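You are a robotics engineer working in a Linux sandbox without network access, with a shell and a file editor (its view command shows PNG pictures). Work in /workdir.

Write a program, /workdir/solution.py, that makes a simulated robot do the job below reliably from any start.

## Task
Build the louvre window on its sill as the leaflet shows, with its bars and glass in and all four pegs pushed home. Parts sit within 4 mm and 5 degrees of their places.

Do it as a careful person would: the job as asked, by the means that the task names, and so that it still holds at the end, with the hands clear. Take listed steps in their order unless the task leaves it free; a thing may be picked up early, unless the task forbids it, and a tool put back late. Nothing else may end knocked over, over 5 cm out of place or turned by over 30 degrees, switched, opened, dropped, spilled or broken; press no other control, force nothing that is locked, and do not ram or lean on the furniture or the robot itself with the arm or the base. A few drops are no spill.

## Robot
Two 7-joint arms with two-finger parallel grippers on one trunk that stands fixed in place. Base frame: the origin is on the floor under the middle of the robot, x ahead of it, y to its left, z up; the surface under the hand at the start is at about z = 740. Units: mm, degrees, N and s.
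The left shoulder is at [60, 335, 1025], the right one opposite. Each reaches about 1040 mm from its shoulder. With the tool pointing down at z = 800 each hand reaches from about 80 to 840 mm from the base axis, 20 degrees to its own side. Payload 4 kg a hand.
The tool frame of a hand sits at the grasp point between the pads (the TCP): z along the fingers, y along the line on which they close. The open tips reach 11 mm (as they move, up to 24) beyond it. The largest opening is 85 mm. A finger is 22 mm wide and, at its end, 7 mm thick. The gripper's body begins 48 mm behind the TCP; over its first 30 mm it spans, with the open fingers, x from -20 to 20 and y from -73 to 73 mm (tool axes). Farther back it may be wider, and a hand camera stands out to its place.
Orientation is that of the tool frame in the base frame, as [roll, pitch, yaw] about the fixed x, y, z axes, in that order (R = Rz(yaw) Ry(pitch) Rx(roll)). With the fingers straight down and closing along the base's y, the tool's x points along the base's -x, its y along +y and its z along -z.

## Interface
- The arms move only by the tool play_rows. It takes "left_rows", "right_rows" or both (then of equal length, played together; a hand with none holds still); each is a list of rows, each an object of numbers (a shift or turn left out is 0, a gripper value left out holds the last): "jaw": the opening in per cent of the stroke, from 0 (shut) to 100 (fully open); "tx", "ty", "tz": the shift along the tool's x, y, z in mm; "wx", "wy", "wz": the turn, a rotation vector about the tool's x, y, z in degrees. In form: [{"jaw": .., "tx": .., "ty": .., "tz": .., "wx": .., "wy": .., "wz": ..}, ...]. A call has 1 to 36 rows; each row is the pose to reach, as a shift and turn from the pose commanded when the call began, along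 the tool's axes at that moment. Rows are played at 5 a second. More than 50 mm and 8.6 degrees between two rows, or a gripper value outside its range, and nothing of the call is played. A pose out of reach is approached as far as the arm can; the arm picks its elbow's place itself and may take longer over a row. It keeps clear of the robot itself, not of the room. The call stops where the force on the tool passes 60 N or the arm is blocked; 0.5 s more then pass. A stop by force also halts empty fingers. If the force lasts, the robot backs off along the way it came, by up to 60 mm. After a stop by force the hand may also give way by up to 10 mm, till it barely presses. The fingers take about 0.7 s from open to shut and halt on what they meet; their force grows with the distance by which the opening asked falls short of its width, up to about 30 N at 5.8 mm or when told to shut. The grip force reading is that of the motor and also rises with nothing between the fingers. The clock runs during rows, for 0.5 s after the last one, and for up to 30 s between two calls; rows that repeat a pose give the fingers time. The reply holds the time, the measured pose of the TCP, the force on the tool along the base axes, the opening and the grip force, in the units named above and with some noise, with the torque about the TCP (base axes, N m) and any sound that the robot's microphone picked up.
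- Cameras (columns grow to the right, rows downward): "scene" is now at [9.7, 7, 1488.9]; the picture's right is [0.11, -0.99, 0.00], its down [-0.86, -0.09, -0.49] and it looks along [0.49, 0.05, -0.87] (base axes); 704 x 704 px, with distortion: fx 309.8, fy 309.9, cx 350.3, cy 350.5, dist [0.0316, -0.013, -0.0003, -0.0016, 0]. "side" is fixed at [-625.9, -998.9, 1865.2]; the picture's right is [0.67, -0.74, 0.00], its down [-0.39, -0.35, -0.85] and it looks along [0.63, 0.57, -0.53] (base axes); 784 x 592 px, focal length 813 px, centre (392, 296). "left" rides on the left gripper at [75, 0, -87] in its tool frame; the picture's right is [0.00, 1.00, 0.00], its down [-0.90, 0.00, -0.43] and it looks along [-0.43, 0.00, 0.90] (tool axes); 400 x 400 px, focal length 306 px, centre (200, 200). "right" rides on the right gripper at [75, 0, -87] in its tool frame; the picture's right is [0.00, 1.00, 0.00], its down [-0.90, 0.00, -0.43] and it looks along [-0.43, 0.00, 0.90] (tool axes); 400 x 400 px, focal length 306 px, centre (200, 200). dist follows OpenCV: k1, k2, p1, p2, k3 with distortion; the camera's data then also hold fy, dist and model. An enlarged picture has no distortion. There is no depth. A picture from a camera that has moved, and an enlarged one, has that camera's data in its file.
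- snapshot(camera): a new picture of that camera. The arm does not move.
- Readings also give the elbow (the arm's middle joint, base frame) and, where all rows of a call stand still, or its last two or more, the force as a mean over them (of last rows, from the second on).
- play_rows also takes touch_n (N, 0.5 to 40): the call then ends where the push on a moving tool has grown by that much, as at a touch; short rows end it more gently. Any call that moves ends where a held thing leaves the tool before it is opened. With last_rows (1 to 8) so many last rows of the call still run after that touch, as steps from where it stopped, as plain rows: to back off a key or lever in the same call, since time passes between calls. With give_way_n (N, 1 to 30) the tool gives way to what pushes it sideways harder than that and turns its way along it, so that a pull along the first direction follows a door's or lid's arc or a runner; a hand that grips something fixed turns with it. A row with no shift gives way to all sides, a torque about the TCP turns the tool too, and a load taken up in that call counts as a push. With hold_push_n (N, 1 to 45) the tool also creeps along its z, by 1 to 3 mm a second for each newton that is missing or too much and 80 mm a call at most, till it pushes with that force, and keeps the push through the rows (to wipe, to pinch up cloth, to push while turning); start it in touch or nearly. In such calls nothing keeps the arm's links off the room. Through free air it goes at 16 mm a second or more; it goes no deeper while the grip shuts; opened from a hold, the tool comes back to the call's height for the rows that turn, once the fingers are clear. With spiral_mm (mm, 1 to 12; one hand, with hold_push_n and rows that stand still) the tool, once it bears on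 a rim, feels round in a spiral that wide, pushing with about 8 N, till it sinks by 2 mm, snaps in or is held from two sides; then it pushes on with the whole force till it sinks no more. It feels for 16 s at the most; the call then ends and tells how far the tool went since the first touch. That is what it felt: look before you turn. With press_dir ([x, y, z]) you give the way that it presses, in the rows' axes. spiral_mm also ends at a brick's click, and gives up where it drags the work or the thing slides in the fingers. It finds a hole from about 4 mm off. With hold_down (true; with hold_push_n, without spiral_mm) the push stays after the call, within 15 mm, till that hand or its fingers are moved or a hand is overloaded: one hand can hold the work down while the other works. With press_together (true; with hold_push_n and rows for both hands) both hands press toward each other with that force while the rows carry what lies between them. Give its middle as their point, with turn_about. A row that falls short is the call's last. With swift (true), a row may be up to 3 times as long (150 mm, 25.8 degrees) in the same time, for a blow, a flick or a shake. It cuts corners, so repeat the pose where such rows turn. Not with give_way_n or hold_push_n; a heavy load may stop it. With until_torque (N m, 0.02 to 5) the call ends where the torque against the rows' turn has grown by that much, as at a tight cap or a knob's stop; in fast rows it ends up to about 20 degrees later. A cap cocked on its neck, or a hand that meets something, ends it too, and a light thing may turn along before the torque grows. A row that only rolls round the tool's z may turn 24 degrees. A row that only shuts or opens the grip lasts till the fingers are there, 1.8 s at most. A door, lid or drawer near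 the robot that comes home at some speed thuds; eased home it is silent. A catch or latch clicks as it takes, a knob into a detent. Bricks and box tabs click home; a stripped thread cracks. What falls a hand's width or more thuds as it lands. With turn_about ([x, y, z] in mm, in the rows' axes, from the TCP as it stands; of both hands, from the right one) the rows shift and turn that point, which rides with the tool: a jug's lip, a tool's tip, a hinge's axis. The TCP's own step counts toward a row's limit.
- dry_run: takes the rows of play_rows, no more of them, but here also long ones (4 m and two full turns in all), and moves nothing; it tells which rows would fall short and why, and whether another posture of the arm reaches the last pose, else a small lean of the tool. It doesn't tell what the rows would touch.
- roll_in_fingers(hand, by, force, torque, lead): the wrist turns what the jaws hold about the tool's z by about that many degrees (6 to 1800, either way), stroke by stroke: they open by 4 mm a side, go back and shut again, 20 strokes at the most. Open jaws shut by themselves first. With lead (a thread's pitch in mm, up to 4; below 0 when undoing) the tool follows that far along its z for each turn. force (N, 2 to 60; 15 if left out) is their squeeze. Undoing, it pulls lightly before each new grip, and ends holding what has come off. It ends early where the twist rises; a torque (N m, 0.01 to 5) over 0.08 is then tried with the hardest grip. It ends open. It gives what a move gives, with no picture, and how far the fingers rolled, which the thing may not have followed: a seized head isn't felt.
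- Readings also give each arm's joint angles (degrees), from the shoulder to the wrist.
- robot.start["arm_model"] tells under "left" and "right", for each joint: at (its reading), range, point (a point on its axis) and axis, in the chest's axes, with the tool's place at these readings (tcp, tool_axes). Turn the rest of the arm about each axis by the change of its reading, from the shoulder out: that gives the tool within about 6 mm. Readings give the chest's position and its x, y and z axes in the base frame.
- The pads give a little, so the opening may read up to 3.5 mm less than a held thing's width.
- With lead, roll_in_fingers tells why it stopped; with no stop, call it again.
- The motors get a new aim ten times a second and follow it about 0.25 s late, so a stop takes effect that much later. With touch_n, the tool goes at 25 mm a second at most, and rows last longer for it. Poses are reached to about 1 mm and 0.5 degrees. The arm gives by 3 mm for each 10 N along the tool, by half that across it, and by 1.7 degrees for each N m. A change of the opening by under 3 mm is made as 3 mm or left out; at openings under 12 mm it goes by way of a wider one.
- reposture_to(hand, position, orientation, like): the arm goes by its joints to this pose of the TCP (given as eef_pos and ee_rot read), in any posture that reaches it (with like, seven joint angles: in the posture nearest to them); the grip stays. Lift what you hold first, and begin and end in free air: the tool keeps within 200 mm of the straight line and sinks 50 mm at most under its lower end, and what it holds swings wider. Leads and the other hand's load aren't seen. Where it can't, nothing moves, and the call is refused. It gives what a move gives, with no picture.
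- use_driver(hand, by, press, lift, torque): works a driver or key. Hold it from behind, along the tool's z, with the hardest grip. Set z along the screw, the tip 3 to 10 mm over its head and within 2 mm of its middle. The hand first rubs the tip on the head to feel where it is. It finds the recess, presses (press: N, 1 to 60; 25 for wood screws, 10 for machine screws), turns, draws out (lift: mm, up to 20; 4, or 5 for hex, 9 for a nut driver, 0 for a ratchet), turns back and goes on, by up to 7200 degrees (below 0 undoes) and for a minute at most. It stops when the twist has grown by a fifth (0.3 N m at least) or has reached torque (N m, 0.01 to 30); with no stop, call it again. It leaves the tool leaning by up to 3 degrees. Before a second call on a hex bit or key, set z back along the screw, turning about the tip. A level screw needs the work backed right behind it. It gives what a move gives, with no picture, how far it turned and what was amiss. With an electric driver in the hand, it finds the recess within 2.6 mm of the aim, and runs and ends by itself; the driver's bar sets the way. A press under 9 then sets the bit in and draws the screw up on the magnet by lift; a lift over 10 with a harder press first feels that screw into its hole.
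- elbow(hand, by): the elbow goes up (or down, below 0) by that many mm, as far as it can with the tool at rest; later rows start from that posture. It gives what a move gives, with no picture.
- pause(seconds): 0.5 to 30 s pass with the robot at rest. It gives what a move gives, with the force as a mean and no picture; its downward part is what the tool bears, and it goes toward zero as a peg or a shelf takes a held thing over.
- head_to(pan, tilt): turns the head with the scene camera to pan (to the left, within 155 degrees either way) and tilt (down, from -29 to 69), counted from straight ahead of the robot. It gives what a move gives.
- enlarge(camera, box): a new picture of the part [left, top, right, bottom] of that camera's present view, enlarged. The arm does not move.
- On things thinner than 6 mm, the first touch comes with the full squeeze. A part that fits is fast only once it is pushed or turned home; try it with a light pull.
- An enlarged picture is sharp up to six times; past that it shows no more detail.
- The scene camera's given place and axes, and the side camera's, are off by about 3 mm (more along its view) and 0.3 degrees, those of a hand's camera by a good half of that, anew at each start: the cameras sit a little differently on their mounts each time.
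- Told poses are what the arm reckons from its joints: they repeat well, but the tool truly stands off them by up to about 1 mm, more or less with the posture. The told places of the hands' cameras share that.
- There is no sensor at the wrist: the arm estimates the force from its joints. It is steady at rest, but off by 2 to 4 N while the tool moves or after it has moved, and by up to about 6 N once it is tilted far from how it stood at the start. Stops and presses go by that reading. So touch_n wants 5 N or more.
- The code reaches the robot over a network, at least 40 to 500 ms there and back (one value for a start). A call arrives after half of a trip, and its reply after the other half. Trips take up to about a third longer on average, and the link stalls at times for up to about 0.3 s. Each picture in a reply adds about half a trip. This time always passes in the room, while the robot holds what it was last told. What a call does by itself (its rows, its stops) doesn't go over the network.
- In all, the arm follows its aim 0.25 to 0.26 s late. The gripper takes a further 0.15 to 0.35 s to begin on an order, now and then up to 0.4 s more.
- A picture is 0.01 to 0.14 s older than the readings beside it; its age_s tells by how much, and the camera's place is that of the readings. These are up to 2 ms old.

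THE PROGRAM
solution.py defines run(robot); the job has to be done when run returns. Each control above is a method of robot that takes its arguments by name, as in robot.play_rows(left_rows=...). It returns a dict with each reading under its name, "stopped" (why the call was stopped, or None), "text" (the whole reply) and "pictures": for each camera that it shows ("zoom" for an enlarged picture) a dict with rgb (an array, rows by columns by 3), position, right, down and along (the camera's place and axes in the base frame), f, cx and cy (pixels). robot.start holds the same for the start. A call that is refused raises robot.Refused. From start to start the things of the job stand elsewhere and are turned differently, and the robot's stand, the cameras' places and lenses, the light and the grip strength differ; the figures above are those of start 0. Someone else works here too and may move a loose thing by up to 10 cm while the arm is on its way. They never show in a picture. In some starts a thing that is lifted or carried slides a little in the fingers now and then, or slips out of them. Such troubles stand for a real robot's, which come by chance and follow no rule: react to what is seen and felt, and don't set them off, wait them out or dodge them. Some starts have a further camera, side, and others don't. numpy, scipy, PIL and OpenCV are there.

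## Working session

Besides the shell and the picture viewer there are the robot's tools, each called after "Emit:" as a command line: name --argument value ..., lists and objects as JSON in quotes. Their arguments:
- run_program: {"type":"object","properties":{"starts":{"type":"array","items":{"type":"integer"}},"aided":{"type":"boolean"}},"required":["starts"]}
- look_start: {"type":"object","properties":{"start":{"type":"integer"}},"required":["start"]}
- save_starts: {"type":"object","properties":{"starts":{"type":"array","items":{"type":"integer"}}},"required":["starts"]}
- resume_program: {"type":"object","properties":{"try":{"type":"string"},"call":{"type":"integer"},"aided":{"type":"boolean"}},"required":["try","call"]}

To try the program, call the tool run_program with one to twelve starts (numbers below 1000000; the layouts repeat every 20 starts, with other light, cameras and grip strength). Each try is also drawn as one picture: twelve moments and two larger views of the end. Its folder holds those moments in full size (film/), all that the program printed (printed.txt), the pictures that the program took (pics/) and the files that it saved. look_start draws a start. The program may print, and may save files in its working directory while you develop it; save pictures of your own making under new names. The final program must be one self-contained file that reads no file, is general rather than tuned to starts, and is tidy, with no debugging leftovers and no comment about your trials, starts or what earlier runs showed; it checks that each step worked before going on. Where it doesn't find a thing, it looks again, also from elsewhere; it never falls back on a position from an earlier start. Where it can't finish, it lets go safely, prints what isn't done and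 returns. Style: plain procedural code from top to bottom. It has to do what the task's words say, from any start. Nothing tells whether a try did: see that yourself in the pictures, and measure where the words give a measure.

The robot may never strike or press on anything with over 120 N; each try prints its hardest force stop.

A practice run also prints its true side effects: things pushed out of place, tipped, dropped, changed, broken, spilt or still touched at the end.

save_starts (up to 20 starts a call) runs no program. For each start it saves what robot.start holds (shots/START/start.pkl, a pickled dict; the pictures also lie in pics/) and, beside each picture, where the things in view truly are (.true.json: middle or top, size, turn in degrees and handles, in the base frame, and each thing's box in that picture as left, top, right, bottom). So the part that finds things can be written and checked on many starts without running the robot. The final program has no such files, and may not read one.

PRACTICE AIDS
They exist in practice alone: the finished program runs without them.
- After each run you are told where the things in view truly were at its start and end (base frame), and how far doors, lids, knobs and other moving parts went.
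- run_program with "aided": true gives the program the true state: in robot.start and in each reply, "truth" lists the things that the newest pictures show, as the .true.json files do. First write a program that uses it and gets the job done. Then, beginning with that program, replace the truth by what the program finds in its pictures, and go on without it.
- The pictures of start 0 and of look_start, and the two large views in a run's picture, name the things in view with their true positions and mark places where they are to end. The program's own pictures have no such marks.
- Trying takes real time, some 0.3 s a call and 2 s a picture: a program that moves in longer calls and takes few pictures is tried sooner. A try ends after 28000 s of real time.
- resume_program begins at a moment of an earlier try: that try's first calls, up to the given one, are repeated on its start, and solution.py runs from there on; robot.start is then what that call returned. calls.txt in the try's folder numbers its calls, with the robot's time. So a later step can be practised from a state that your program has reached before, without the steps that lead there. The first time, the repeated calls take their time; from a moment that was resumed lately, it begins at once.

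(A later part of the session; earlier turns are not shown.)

```bash
cd /workdir; cat > solution.py <<'EOF'
import numpy as np, cv2, pickle
def proj(p, P):
    d=np.array(P)-p['position']; z=d@p['along']
    return np.array([p['cx']+p['f']*(d@p['right'])/z, p['cy']+p['f']*(d@p['down'])/z])
def run(robot):
    print([m for m in dir(robot) if not m.startswith('_')])
    print(robot.start.keys())
    print(robot.start.get('truth'))
    r=robot.play_rows(left_rows=[{'ty':30*i,'tz':-20*i} for i in range(1,9)], right_rows=[{'ty':-25*i,'tz':-15*i} for i in range(1,9)])
    print(r['text']); print(r.keys(), list(r['pictures']))
    r=robot.snapshot(camera='scene')
    print(r['text'])
    p=r['pictures']['scene']
    def z(box):
        r=robot.enlarge(camera='scene',box=[int(b) for b in box])
        q=r['pictures']['zoom']
        print({a:(b if a!='rgb' else b.shape) for a,b in q.items()})
    z([290,160,470,310])
    for j in range(3):
        for i in range(3):
            z([312+i*43,182+j*34,312+i*43+60,182+j*34+50])
    z([180,200,300,360])
    z([270,260,430,400])
    z([420,230,540,390])
EOF
```

```text
(no output)
```

Emit:
run_program --starts '[0]' --aided true

```text
start 0: the program ran to its end; ended at 7 s after 15 calls; force stops 0; side effects: none; picture: runs/002_start0/film.png
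truly, at the start (base frame, mm): window sill middle [533.0, 62.0, 760.0], turned -93.0 degrees; left jamb middle [460.0, 317.0, 885.0], turned -95.0 degrees; right jamb middle [581.0, 319.0, 885.0], turned -95.0 degrees; burglar bar middle [413.0, -220.0, 875.0], turned -87.0 degrees; burglar bar middle [456.0, -213.0, 875.0], turned -87.0 degrees; burglar bar middle [497.0, -215.0, 875.0], turned -87.0 degrees; burglar bar middle [539.0, -208.0, 875.0], turned -87.0 degrees; burglar bar middle [581.0, -210.0, 875.0], turned -87.0 degrees; glass blade middle [579.0, 511.0, 788.0], turned 15.0 degrees; glass blade middle [589.0, 476.0, 788.0], turned 15.0 degrees; glass blade middle [598.0, 441.0, 788.0], turned 15.0 degrees; head rail middle [393.0, 63.0, 756.0], turned -90.0 degrees; frame peg middle [627.0, -328.0, 763.0], turned -115.0 degrees; frame peg middle [613.0, -356.0, 763.0], turned -115.0 degrees; frame peg middle [600.0, -385.0, 763.0], turned -115.0 degrees; frame peg middle [586.0, -414.0, 763.0], turned -115.0 degrees
truly, at the end (base frame, mm): window sill middle [533.0, 62.0, 760.0], turned -93.0 degrees; left jamb middle [460.0, 317.0, 885.0], turned -95.0 degrees; right jamb middle [581.0, 319.0, 885.0], turned -95.0 degrees; burglar bar middle [413.0, -220.0, 875.0], turned -87.0 degrees; burglar bar middle [456.0, -213.0, 875.0], turned -87.0 degrees; burglar bar middle [497.0, -215.0, 875.0], turned -87.0 degrees; burglar bar middle [539.0, -208.0, 875.0], turned -87.0 degrees; burglar bar middle [581.0, -210.0, 875.0], turned -87.0 degrees; glass blade middle [579.0, 511.0, 788.0], turned 15.0 degrees; glass blade middle [589.0, 476.0, 788.0], turned 15.0 degrees; glass blade middle [598.0, 441.0, 788.0], turned 15.0 degrees; head rail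 middle [393.0, 63.0, 756.0], turned -90.0 degrees; frame peg middle [627.0, -328.0, 763.0], turned -115.0 degrees; frame peg middle [613.0, -356.0, 763.0], turned -115.0 degrees; frame peg middle [600.0, -385.0, 763.0], turned -115.0 degrees; frame peg middle [586.0, -414.0, 763.0], turned -115.0 degrees
0.    ]), 'down': array([-0.8649, -0.0921, -0.4933]), 'along': array([ 0.4906,  0.0523, -0.8698]), 'f': 3654.5, 'cx': -560.0, 'cy': 2030.6, 'age_s': 0.049, 'rgb': (704, 704, 3)}
{'position': array([   9.7,    7. , 1488.9]), 'right': array([ 0.1059, -0.9944,  0.    ]), 'down': array([-0.8649, -0.0921, -0.4933]), 'along': array([ 0.4906,  0.0523, -0.8698]), 'f': 3644.4, 'cx': 448.5, 'cy': 1633.7, 'age_s': 0.035, 'rgb': (704, 704, 3)}
{'position': array([   9.7,    7. , 1488.9]), 'right': array([ 0.1059, -0.9944,  0.    ]), 'down': array([-0.8649, -0.0921, -0.4933]), 'along': array([ 0.4906,  0.0523, -0.8698]), 'f': 3644.4, 'cx': -55.5, 'cy': 1633.2, 'age_s': 0.022, 'rgb': (704, 704, 3)}
{'position': array([   9.7,    7. , 1488.9]), 'right': array([ 0.1059, -0.9944,  0.    ]), 'down': array([-0.8649, -0.0921, -0.4933]), 'along': array([ 0.4906,  0.0523, -0.8698]), 'f': 3649.4, 'cx': -560.2, 'cy': 1634.0, 'age_s': 0.032, 'rgb': (704, 704, 3)}
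{'position': array([   9.7,    7. , 1488.9]), 'right': array([ 0.1059, -0.9944,  0.    ]), 'down': array([-0.8649, -0.0921, -0.4933]), 'along': array([ 0.4906,  0.0523, -0.8698]), 'f': 3639.4, 'cx': 448.9, 'cy': 1235.7, 'age_s': 0.052, 'rgb': (704, 704, 3)}
{'position': array([   9.7,    7. , 1488.9]), 'right': array([ 0.1059, -0.9944,  0.    ]), 'down': array([-0.8649, -0.0921, -0.4933]), 'along': array([ 0.4906,  0.0523, -0.8698]), 'f': 3639.4, 'cx': -55.4, 'cy': 1236.3, 'age_s': 0.029, 'rgb': (704, 704, 3)}
{'position': array([   9.7,    7. , 1488.9]), 'right': array([ 0.1059, -0.9944,  0.    ]), 'down': array([-0.8649, -0.0921, -0.4933]), 'along': array([ 0.4906,  0.0523, -0.8698]), 'f': 3649.4, 'cx': -561.1, 'cy': 1237.7, 'age_s': 0.049, 'rgb': (704, 704, 3)}
{'position': array([   9.7,    7. , 1488.9]), 'right': array([ 0.1059, -0.9944,  0.    ]), 'down': array([-0.8649, -0.0921, -0.4933]), 'along': array([ 0.4906,  0.0523, -0.8698]), 'f': 1374.0, 'cx': 835.9, 'cy': 661.8, 'age_s': 0.035, 'rgb': (704, 704, 3)}
{'position': array([   9.7,    7. , 1488.9]), 'right': array([ 0.1059, -0.9944,  0.    ]), 'down': array([-0.8649, -0.0921, -0.4933]), 'along': array([ 0.4906,  0.0523, -0.8698]), 'f': 1366.2, 'cx': 352.6, 'cy': 441.8, 'age_s': 0.022, 'rgb': (704, 704, 3)}
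{'position': array([   9.7,    7. , 1488.9]), 'right': array([ 0.1059, -0.9944,  0.    ]), 'down': array([-0.8649, -0.0921, -0.4933]), 'along': array([ 0.4906,  0.0523, -0.8698]), 'f': 1369.7, 'cx': -217.9, 'cy': 529.4, 'age_s': 0.032, 'rgb': (704, 704, 3)}
```

```bash
cd /workdir; ls -R runs/002_start0 | head -70; head -c 5000 runs/002_start0/printed.txt; cat runs/002_start0/calls.txt
```

```text
runs/002_start0:
calls.txt
film
film.png
pics
printed.txt
solution.py

runs/002_start0/film:
00_0s.png
01_0s.png
02_0s.png
03_3s.png
04_3s.png
05_3s.png
06_3s.png
07_3s.png
08_3s.png
09_7s.png
10_7s.png
11_7s.png

runs/002_start0/pics:
000_left.json
000_left.png
000_right.json
000_right.png
000_scene.json
000_scene.png
000_side.json
000_side.png
002_scene.json
002_scene.png
003_zoom.json
003_zoom.png
004_zoom.json
004_zoom.png
005_zoom.json
005_zoom.png
006_zoom.json
006_zoom.png
007_zoom.json
007_zoom.png
008_zoom.json
008_zoom.png
009_zoom.json
009_zoom.png
010_zoom.json
010_zoom.png
011_zoom.json
011_zoom.png
012_zoom.json
012_zoom.png
013_zoom.json
013_zoom.png
014_zoom.json
014_zoom.png
015_zoom.json
015_zoom.png
['Refused', 'start']
dict_keys(['stopped', 'text', 'time_s', 'left_eef_pos', 'left_ee_rot', 'left_force', 'left_wrist_torque', 'left_width', 'left_grip_force', 'left_joint angles', 'left_elbow', 'right_eef_pos', 'right_ee_rot', 'right_force', 'right_wrist_torque', 'right_width', 'right_grip_force', 'right_joint angles', 'right_elbow', 'chest position', 'chest axes', 'head pan, tilt', 'truth', 'pictures', 'arm_model'])
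[{'name': 'window sill', 'centre': [533.0, 62.0, 760.0], 'size': [370.0, 124.0, 40.0], 'yaw': -93.0, 'tilt': 0, 'foot_top_z': [740.0, 780.0]}, {'name': 'left jamb', 'centre': [460.0, 317.0, 885.0], 'size': [41.0, 60.0, 268.0], 'yaw': -95.0, 'tilt': 0, 'foot_top_z': [751.0, 1019.0]}, {'name': 'right jamb', 'centre': [581.0, 319.0, 885.0], 'size': [41.0, 60.0, 268.0], 'yaw': -95.0, 'tilt': 0, 'foot_top_z': [751.0, 1019.0]}, {'name': 'burglar bar', 'centre': [413.0, -220.0, 875.0], 'size': [10.0, 10.0, 254.0], 'yaw': -87.0, 'tilt': 1, 'foot_top_z': [748.0, 1002.0]}, {'name': 'burglar bar', 'centre': [456.0, -213.0, 875.0], 'size': [10.0, 10.0, 254.0], 'yaw': -87.0, 'tilt': 1, 'foot_top_z': [748.0, 1002.0]}, {'name': 'burglar bar', 'centre': [497.0, -215.0, 875.0], 'size': [10.0, 10.0, 254.0], 'yaw': -87.0, 'tilt': 1, 'foot_top_z': [748.0, 1002.0]}, {'name': 'burglar bar', 'centre': [539.0, -208.0, 875.0], 'size': [10.0, 10.0, 254.0], 'yaw': -87.0, 'tilt': 1, 'foot_top_z': [748.0, 1002.0]}, {'name': 'burglar bar', 'centre': [581.0, -210.0, 875.0], 'size': [10.0, 10.0, 254.0], 'yaw': -87.0, 'tilt': 1, 'foot_top_z': [748.0, 1002.0]}, {'name': 'glass blade', 'centre': [579.0, 511.0, 788.0], 'size': [246.0, 5.0, 76.0], 'yaw': 15.0, 'tilt': 0, 'foot_top_z': [750.0, 826.0]}, {'name': 'glass blade', 'centre': [589.0, 476.0, 788.0], 'size': [246.0, 5.0, 76.0], 'yaw': 15.0, 'tilt': 0, 'foot_top_z': [750.0, 826.0]}, {'name': 'glass blade', 'centre': [598.0, 441.0, 788.0], 'size': [246.0, 5.0, 76.0], 'yaw': 15.0, 'tilt': 0, 'foot_top_z': [750.0, 826.0]}, {'name': 'head rail', 'centre': [393.0, 63.0, 756.0], 'size': [350.0, 58.0, 32.0], 'yaw': -90.0, 'tilt': 0, 'foot_top_z': [740.0, 772.0]}, {'name': 'frame peg', 'centre': [627.0, -328.0, 763.0], 'size': [15.0, 15.0, 66.0], 'yaw': -115.0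, 'tilt': 90, 'foot_top_z': [755.0, 772.0]}, {'name': 'frame peg', 'centre': [613.0, -356.0, 763.0], 'size': [15.0, 15.0, 66.0], 'yaw': -115.0, 'tilt': 90, 'foot_top_z': [755.0, 772.0]}, {'name': 'frame peg', 'centre': [600.0, -385.0, 763.0], 'size': [15.0, 15.0, 66.0], 'yaw': -115.0, 'tilt': 90, 'foot_top_z': [755.0, 772.0]}, {'name': 'frame peg', 'centre': [586.0, -414.0, 763.0], 'size': [15.0, 15.0, 66.0], 'yaw': -115.0, 'tilt': 90, 'foot_top_z': [755.0, 772.0]}]
time_s: 2.4
left_eef_pos: [520.0, 398.0, 1196.5]
left_ee_rot: [-179.9, 0.0, -179.9]
left_force: [0.8, 1.0, 0.8]
left_wrist_torque: [-0.16, -0.09, -0.07]
left_width: 85.1
left_grip_force: 0.0
left_joint angles: [-28.4, 27.8, -43.0, 48.4, 19.6, 109.4, 175.5]
left_elbow: [225.8, 428.0, 1399.2]
right_eef_pos: [392.7, -439.4, 1257.5]
right_ee_rot: [179.9, -0.1, 180.0]
right_force: [-0.6, 2.1, 0.5]
right_wrist_torque: [-0.35, -0.01, 0.04]
right_width: 85.1
right_grip_force: 0.0
right_joint angles: [-63.4, 21.7, -80.6, 56.3, 24.2, 117.8, 175.3]
right_elbow: [117.0, -468.0, 1418.0]
left joints allow a turn about the tool's z of: [0.0, -360.0]
right joints allow a turn about the tool's z of: [360.0, 0.0]
chest position: [-0.0, 0.2, 1024.8]
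chest axes: [[1.0, 0.0, 0.0], [0.0, 1.0, 0.0], [0.0, 0.0, 1.0]]
head pan, tilt: [6.1, 60.4]
dict_keys(['stopped', 'text', 'time_s', 'left_eef_pos', 'left_ee_rot', 'left_force', 'left_wrist_torque', 'left_width', 'left_grip_force', 'left_joint angles', 'left_elbow', 'right_eef_pos', 'right_ee_rot', 'right_force', 'right_wrist_torque', 'right_width', 'right_grip_force', 'right_joint angles', 'right_elbow', "left joints allow a turn about the tool's z of", "right joints allow a turn about the tool's z of", 'chest position', 'chest axes', 'head pan, tilt', 'truth', 'pictures']) []
taken
{'position': array([   9.7,    7. , 1488.9]), 'right': array([ 0.1059, -0.9944,  0.    ]), 'down': array([-0.8649, -0.0921, -0.4933]), 'along': array([ 0.4906,  0.0523, -0.8698]), 'f': 1215.4, 'cx': 235.7, 'cy': 800.5, 'age_s': 0.046, 'rgb': (704, 704, 3)}
{'position': array([   9.7,    7. , 1488.9]), 'right': array([ 0.1059, -0.9944,  0.    ]), 'down': array([-0.8649, -0.0921, -0.4933]), 'along': array([ 0.4906,  0.0523, -0.8698]), 'f': 3649.4, 'cx': 448.1, 'cy': 2029.3, 'age_s': 0.042, 'rgb': (704, 704, 3)}
{'position': array([   9.7,    7. , 1488.9]), 'right': array([ 0.1059, -0.9944,  0.    ]), 'down': array([-0.8649, -0.0921, -0.4933]), 'along': array([ 0.4906,  0.0523, -0.8698]), 'f': 3654.5, 'cx': -56.6, 'cy': 2032.1, 'age_s': 0.039, 'rgb': (704, 704, 3)}
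{'position': array([   9.7,    7. , 1488.9]), 'right': array([ 0.1059, -0.9944,  0.    ]), 'down': array([-0.8649, -0.0921, -0.4933]), 'along': array([ 0.4906,  0.0523, -0.8698]), 'f': 3654.5, 'cx': -51 2.4 s play_rows
2 2.6 s snapshot
3 3.0 s enlarge
4 3.3 s enlarge
5 3.6 s enlarge
6 3.9 s enlarge
7 4.2 s enlarge
8 4.6 s enlarge
9 4.9 s enlarge
10 5.2 s enlarge
11 5.5 s enlarge
12 5.8 s enlarge
13 6.1 s enlarge
14 6.5 s enlarge
15 6.8 s enlarge
```

```bash
cd /workdir; cat > mont.py <<'EOF'
import sys
from PIL import Image, ImageDraw
# usage: mont.py out cols size files...
out,cols,size=sys.argv[1],int(sys.argv[2]),int(sys.argv[3]); fs=sys.argv[4:]
rows=(len(fs)+cols-1)//cols
ims=[Image.open(f).convert('RGB') for f in fs]
h=int(size*ims[0].height/ims[0].width)
W=Image.new('RGB',(cols*size,rows*h))
for j,(f,im) in enumerate(zip(fs,ims)):
    s=min(size/im.width,h/im.height)
    im=im.resize((int(im.width*s),int(im.height*s)),Image.LANCZOS)
    ImageDraw.Draw(im).text((3,3),f.split('/')[-1],fill=(255,255,0))
    W.paste(im,((j%cols)*size,(j//cols)*h))
W.save(out)
EOF
python3 mont.py /tmp/a.png 3 600 runs/002_start0/pics/00[4-9]_zoom.png runs/002_start0/pics/01[0-2]_zoom.png;python3 mont.py /tmp/b.png 2 704 runs/002_start0/pics/003_zoom.png runs/002_start0/pics/01[3-5]_zoom.png
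```

```text
(no output)
```

View /tmp/a.png

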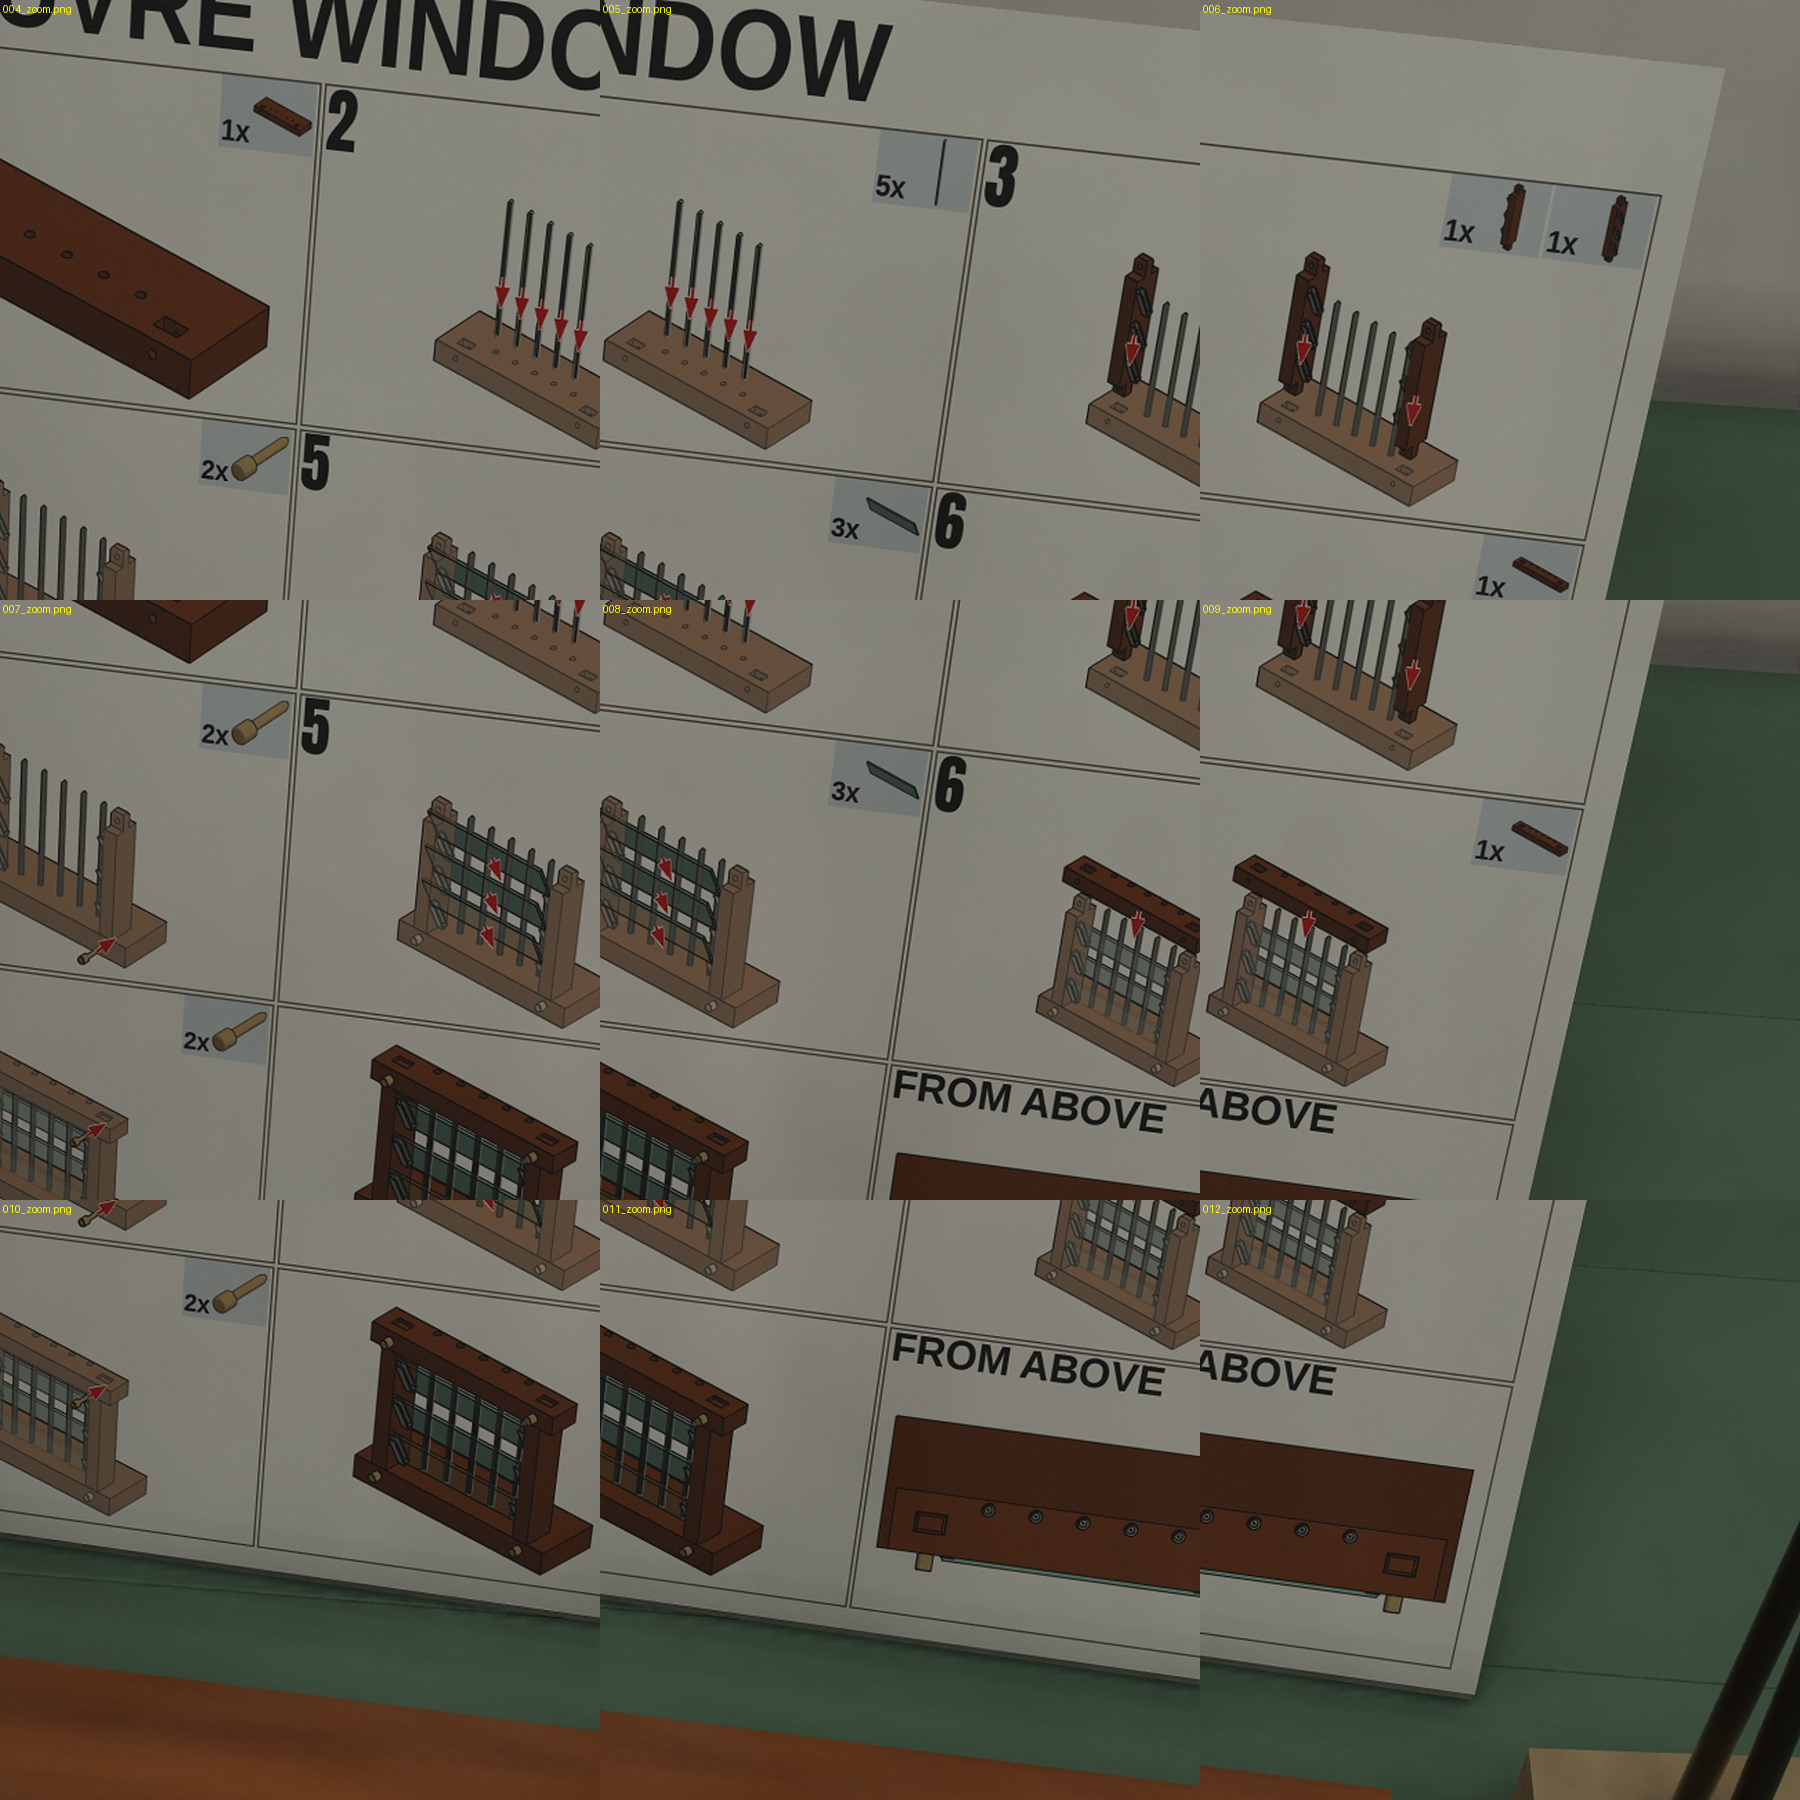

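View /tmp/b.png

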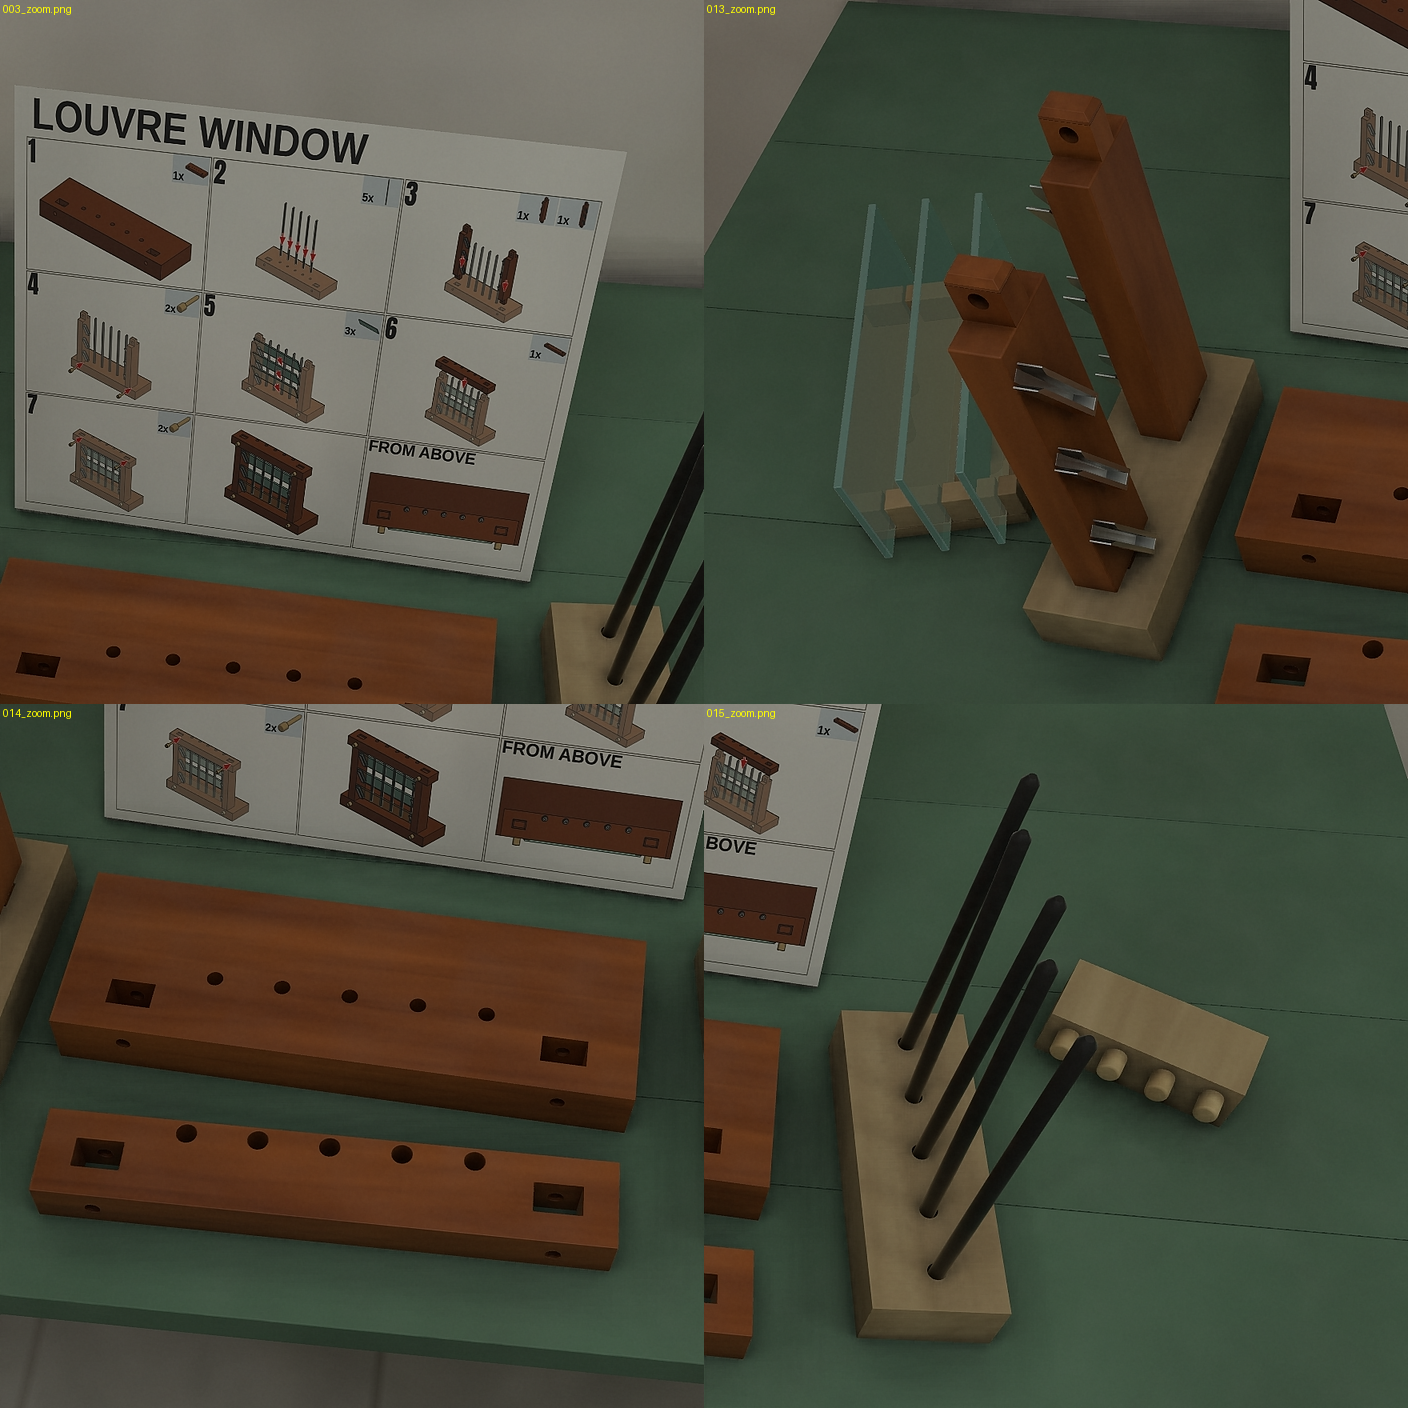

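View /workdir/runs/002_start0/film.png

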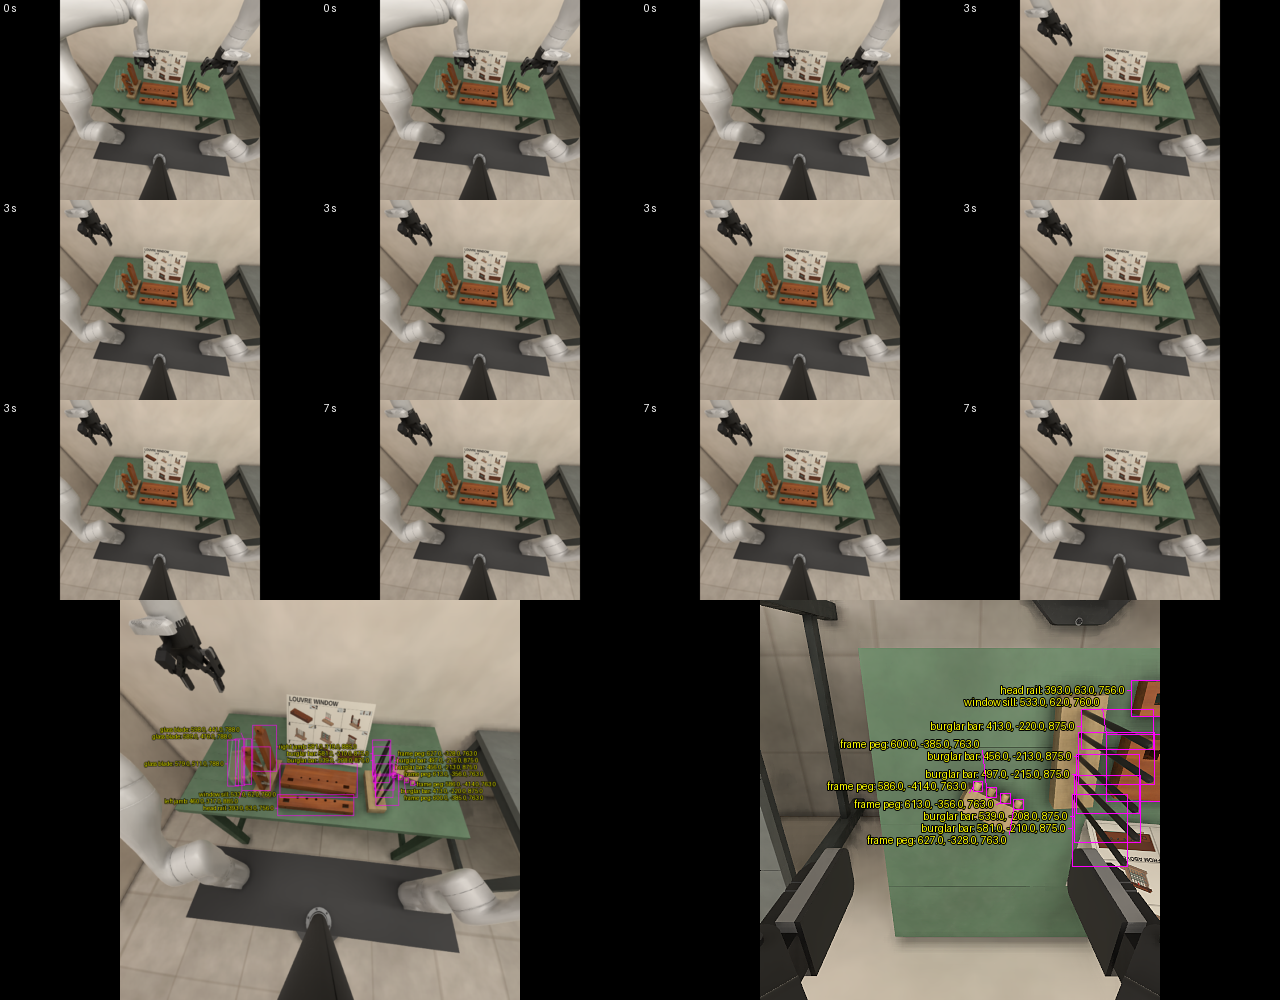

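```bash
mkdir -p /workdir/dev; cd /workdir; cat > dev/base0.py <<'EOF'
import numpy as np, cv2, pickle
from scipy.spatial.transform import Rotation as Rot
S={}
CAM_P=np.array([75.,0,-87])
def unit(v):
    v=np.array(v,float); return v/np.linalg.norm(v)
def rot(axis,deg): return Rot.from_rotvec(unit(axis)*np.radians(deg)).as_matrix()
DOWN=np.diag([-1.,1,-1])
def pose(h):
    r=S['last']; return np.array(r[h+'_eef_pos']),Rot.from_euler('xyz',r[h+'_ee_rot'],degrees=True).as_matrix()
def keep(r):
    S['last']={**S['last'],**r}
    if r.get('stopped'): print('STOP',r['stopped'])
    return r
def rows_to(h,p,R,jaw=None,v=40,w=7.5):
    p0,R0=pose(h)
    d=R0.T@(np.array(p)-p0); rv=np.degrees(Rot.from_matrix(R0.T@R).as_rotvec())
    n=int(max(1,np.ceil(np.linalg.norm(d)/v),np.ceil(np.linalg.norm(rv)/w)))
    rows=[]
    for i in range(1,n+1):
        s=i/n
        row=dict(zip(['tx','ty','tz','wx','wy','wz'],map(float,np.r_[d*s,rv*s])))
        if jaw is not None: row['jaw']=jaw
        rows.append(row)
    return rows
def move(h,p,R,jaw=None,**k):
    while True:
        rows=rows_to(h,p,R,jaw)
        r=keep(S['robot'].play_rows(**{h+'_rows':rows[:36]},**k))
        if len(rows)<=36 or r['stopped']: break
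    q,Q=pose(h)
    print(h,'at',q,'err',np.round(q-p,1),round(np.degrees(Rot.from_matrix(Q.T@R).magnitude()),1),r[h+'_joint angles'],r[h+'_force'],r[h+'_width'])
    return r
def proj(p,P):
    d=np.array(P)-p['position']; z=d@p['along']
    return np.stack([p['cx']+p['f']*(d@p['right'])/z, p['cy']+p['f']*(d@p['down'])/z],-1)
def snap(c): return S['robot'].snapshot(camera=c)['pictures'][c]
def zoom(c,box): return S['robot'].enlarge(camera=c,box=[float(b) for b in box])['pictures']['zoom']
def zoom_at(c,full,P,half):
    u=proj(full,P); r=half*full['f']/((np.array(P)-full['position'])@full['along'])
    n=full['rgb'].shape[0]; u=np.clip(u,r,n-r)
    return zoom(c,[u[0]-r,u[1]-r,u[0]+r,u[1]+r])
def cam_pose(target,yaw,tilt,dist):
    # tool leaned by tilt (fingers forward), turned by yaw; optical axis through target
    R=rot([0,0,1],yaw)@rot([0,1,0],-tilt)@DOWN
    a=R@unit([-0.4318,0,0.902])
    return np.array(target)-a*dist-R@CAM_P,R
EOF
cat > dev/t1.py <<'EOF'
def run(robot):
    S['robot']=robot; S['last']=dict(robot.start)
    move('left',[520,400,1200],DOWN); move('right',[400,-440,1250],DOWN)
    sc=snap('scene')
    for P,h in [([505,205,775],45),([495,-85,775],45),([390,205,765],45),([390,-80,765],45),([530,62,780],100),([405,62,772],100),([460,317,990],50),([460,310,900],60),([460,310,800],60),([581,319,990],50),([581,319,800],60),([600,-370,763],70)]:
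        zoom_at('scene',sc,P,h)
    # jamb from the sill side
    move('left',[400,150,1150],DOWN)
    p,R=cam_pose([460,305,890],70,45,330); move('left',p+[0,0,150],R); move('left',p,R)
    f=snap('left')
    for P,h in [([460,310,980],50),([460,305,900],50),([460,305,820],60),([581,319,980],50)]: zoom_at('left',f,P,h)
    move('left',p+[0,0,150],R)
    p,R=cam_pose([460,310,900],0,45,280); move('left',p+[0,0,200],R); move('left',p,R)
    f=snap('left')
    for P,h in [([460,310,980],50),([460,305,900],50),([460,305,820],60)]: zoom_at('left',f,P,h)
    move('left',p+[0,0,200],R)
    p,R=cam_pose([460,310,1019],0,-20,200); move('left',p,R)
    f=snap('left'); zoom_at('left',f,[460,310,1000],45)
    p,R=cam_pose([589,476,800],0,0,380); move('left',p+[0,0,60],R); move('left',p,R)
    f=snap('left'); zoom_at('left',f,[480,450,800],70); zoom_at('left',f,[700,500,800],70)
    # pegs
    p,R=cam_pose([590,-360,763],-25,0,220); move('right',p+[0,0,200],R); move('right',p,R)
    f=snap('right'); zoom_at('right',f,[590,-365,763],60); zoom_at('right',f,[578,-375,763],20)
    move('right',p+[0,0,200],R)
    p,R=cam_pose([497,-215,1002],0,0,250); move('right',p,R)
    f=snap('right'); zoom_at('right',f,[456,-213,1000],20); zoom_at('right',f,[413,-220,780],30)
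    print(S['last']['text'])
EOF
cat dev/base0.py dev/t1.py > solution.py
```

```text
(no output)
```

Emit:
run_program --starts '[20]' --aided true

```text
start 20: the program ran to its end; ended at 64 s after 49 calls; force stops 0; side effects: none; picture: runs/003_start20/film.png
truly, at the start (base frame, mm): window sill middle [533.0, 62.0, 760.0], turned -93.0 degrees; left jamb middle [460.0, 317.0, 885.0], turned -95.0 degrees; right jamb middle [581.0, 319.0, 885.0], turned -95.0 degrees; burglar bar middle [413.0, -220.0, 875.0], turned -87.0 degrees; burglar bar middle [456.0, -213.0, 875.0], turned -87.0 degrees; burglar bar middle [497.0, -215.0, 875.0], turned -87.0 degrees; burglar bar middle [539.0, -208.0, 875.0], turned -87.0 degrees; burglar bar middle [581.0, -210.0, 875.0], turned -87.0 degrees; glass blade middle [579.0, 511.0, 788.0], turned 15.0 degrees; glass blade middle [589.0, 476.0, 788.0], turned 15.0 degrees; glass blade middle [598.0, 441.0, 788.0], turned 15.0 degrees; head rail middle [393.0, 63.0, 756.0], turned -90.0 degrees; frame peg middle [627.0, -328.0, 763.0], turned -115.0 degrees; frame peg middle [613.0, -356.0, 763.0], turned -115.0 degrees; frame peg middle [600.0, -385.0, 763.0], turned -115.0 degrees; frame peg middle [586.0, -414.0, 763.0], turned -115.0 degrees
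truly, at the end (base frame, mm): window sill middle [533.0, 62.0, 760.0], turned -93.0 degrees; left jamb middle [460.0, 317.0, 885.0], turned -95.0 degrees; right jamb middle [581.0, 319.0, 885.0], turned -95.0 degrees; burglar bar middle [413.0, -220.0, 875.0], turned -87.0 degrees; burglar bar middle [456.0, -213.0, 875.0], turned -87.0 degrees; burglar bar middle [497.0, -215.0, 875.0], turned -87.0 degrees; burglar bar middle [539.0, -208.0, 875.0], turned -87.0 degrees; burglar bar middle [581.0, -210.0, 875.0], turned -87.0 degrees; glass blade middle [579.0, 511.0, 788.0], turned 15.0 degrees; glass blade middle [589.0, 476.0, 788.0], turned 15.0 degrees; glass blade middle [598.0, 441.0, 788.0], turned 15.0 degrees; head rail middle [393.0, 63.0, 756.0], turned -90.0 degrees; frame peg middle [627.0, -328.0, 763.0], turned -115.0 degrees; frame peg middle [613.0, -356.0, 763.0], turned -115.0 degrees; frame peg middle [600.0, -385.0, 763.0], turned -115.0 degrees; frame peg middle [586.0, -414.0, 763.0], turned -115.0 degrees
[ 400.1  150.4 1150.2] err [0.1 0.4 0.2] 0.0 [-9.2, 15.1, -50.6, 75.4, 11.7, 94.7, 140.6] [-0.3, 1.0, -0.7] 85.0
left at [ 392.4  120.6 1141. ] err [-0.3  0.4 -0.2] 0.3 [40.3, 28.0, -30.1, 72.8, 44.9, 116.2, 46.0] [1.2, 1.8, -1.4] 85.0
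left at [392.2 120.2 991.2] err [-0.5  0.  -0. ] 0.2 [42.6, 35.0, -24.7, 89.8, 42.2, 96.4, 32.2] [1.1, 3.0, -0.1] 85.0
left at [ 393.9  120.6 1140.9] err [ 1.2  0.4 -0.3] 0.5 [42.7, 27.1, -25.0, 72.5, 43.0, 114.7, 48.4] [0.9, 2.3, 1.0] 85.0
left at [ 310.   310.2 1184.6] err [-0.5  0.2 -0. ] 0.8 [48.0, -40.9, 2.6, 119.9, 34.3, 69.0, 131.9] [-1.0, 0.5, -0.6] 85.0
left at [ 310.7  310.  1045.6] err [ 0.2  0.  61. ] 0.4 [40.6, -38.8, 1.6, 145.2, 42.2, 44.2, 117.5] [-1.0, 0.4, -1.0] 85.0
left at [ 310.1  310.2 1185.1] err [-0.4  0.2  0.5] 0.3 [46.8, -40.5, 2.5, 119.5, 33.5, 68.9, 132.6] [1.0, 1.6, -0.6] 85.0
left at [ 482.4  310.9 1110.4] err [ 1.1  0.9 -0.2] 0.4 [152.5, -41.1, 114.5, 58.2, 28.1, 117.5, 152.5] [-1.8, 1.1, -1.4] 85.0
left at [ 499.8  475.6 1115.2] err [-0.1 -0.4 -0.6] 0.2 [121.3, -35.5, 103.5, 69.4, 34.7, 99.3, 171.6] [0.4, 0.9, -1.8] 85.0
left at [ 500.   475.5 1056.2] err [ 0.1 -0.5  0.4] 0.2 [117.7, -41.6, 96.8, 79.8, 41.3, 93.0, 164.1] [-1.4, -0.7, 1.4] 85.0
right at [ 571.9 -350.7 1073.7] err [ 0.   0.9 -0.7] 0.2 [-30.5, 40.0, -62.7, 62.5, 34.9, 95.4, 133.2] [1.0, -2.2, -2.2] 85.0
right at [ 572.3 -351.5  875.2] err [0.4 0.1 0.8] 0.2 [-32.6, 50.0, -56.6, 86.1, 43.8, 67.7, 123.6] [-0.9, 0.0, -1.2] 85.0
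right at [ 571.9 -352.1 1075.1] err [ 0.  -0.5  0.7] 0.2 [-30.8, 39.5, -62.4, 62.8, 34.6, 94.9, 133.5] [0.4, -2.2, -1.6] 85.0
right at [ 464.2 -214.3 1140.2] err [ 0.1  0.7 -0.3] 0.4 [-25.3, 29.3, -74.1, 70.5, 28.3, 99.5, 138.0] [-0.2, -2.3, -3.9] 85.0
time_s: 62.1
left_eef_pos: [499.9, 475.6, 1056.3]
left_ee_rot: [-179.9, 0.2, -180.0]
left_force: [-2.4, 0.7, 0.6]
left_wrist_torque: [0.04, -0.36, 0.03]
left_width: 85.0
left_grip_force: 0.1
left_joint angles: [117.7, -41.5, 96.8, 79.8, 41.2, 93.0, 164.1]
left_elbow: [198.9, 567.0, 1344.0]
right_eef_pos: [464.2, -214.3, 1140.2]
right_ee_rot: [179.9, -0.1, 179.6]
right_force: [-0.2, -2.3, -3.9]
right_wrist_torque: [0.35, -0.14, -0.11]
right_width: 85.0
right_grip_force: 0.1
right_joint angles: [-25.3, 29.3, -74.1, 70.5, 28.3, 99.5, 138.0]
right_elbow: [237.1, -425.1, 1395.0]
right joints allow a turn about the tool's z of: [340.0, -60.0]
chest position: [-0.1, 0.2, 1024.6]
chest axes: [[1.0, 0.0, 0.0], [0.0, 1.0, 0.0], [0.0, 0.0, 1.0]]
head pan, tilt: [6.1, 53.4]
```

```bash
cd /workdir; ls runs/003_start20/pics/*.png | xargs -n1 basename | tr '\n' ' '; P=runs/003_start20/pics; python3 mont.py /tmp/a.png 3 600 $(ls $P/*zoom.png | sed -n '1,4p;7,9p;11,12p'); python3 mont.py /tmp/b.png 5 400 $(ls $P/*.png | sed -n '18,50p')
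```

```text
000_left.png 000_right.png 000_scene.png 000_side.png 004_scene.png 005_zoom.png 006_zoom.png 007_zoom.png 008_zoom.png 009_zoom.png 010_zoom.png 011_zoom.png 013_zoom.png 014_zoom.png 015_zoom.png 016_zoom.png 017_zoom.png 023_left.png 024_zoom.png 025_zoom.png 026_zoom.png 027_zoom.png 032_left.png 034_zoom.png 035_zoom.png 036_zoom.png 040_left.png 041_zoom.png 045_left.png 046_zoom.png 047_zoom.png 051_right.png 052_zoom.png 053_zoom.png 057_right.png 058_zoom.png 059_zoom.png 
```

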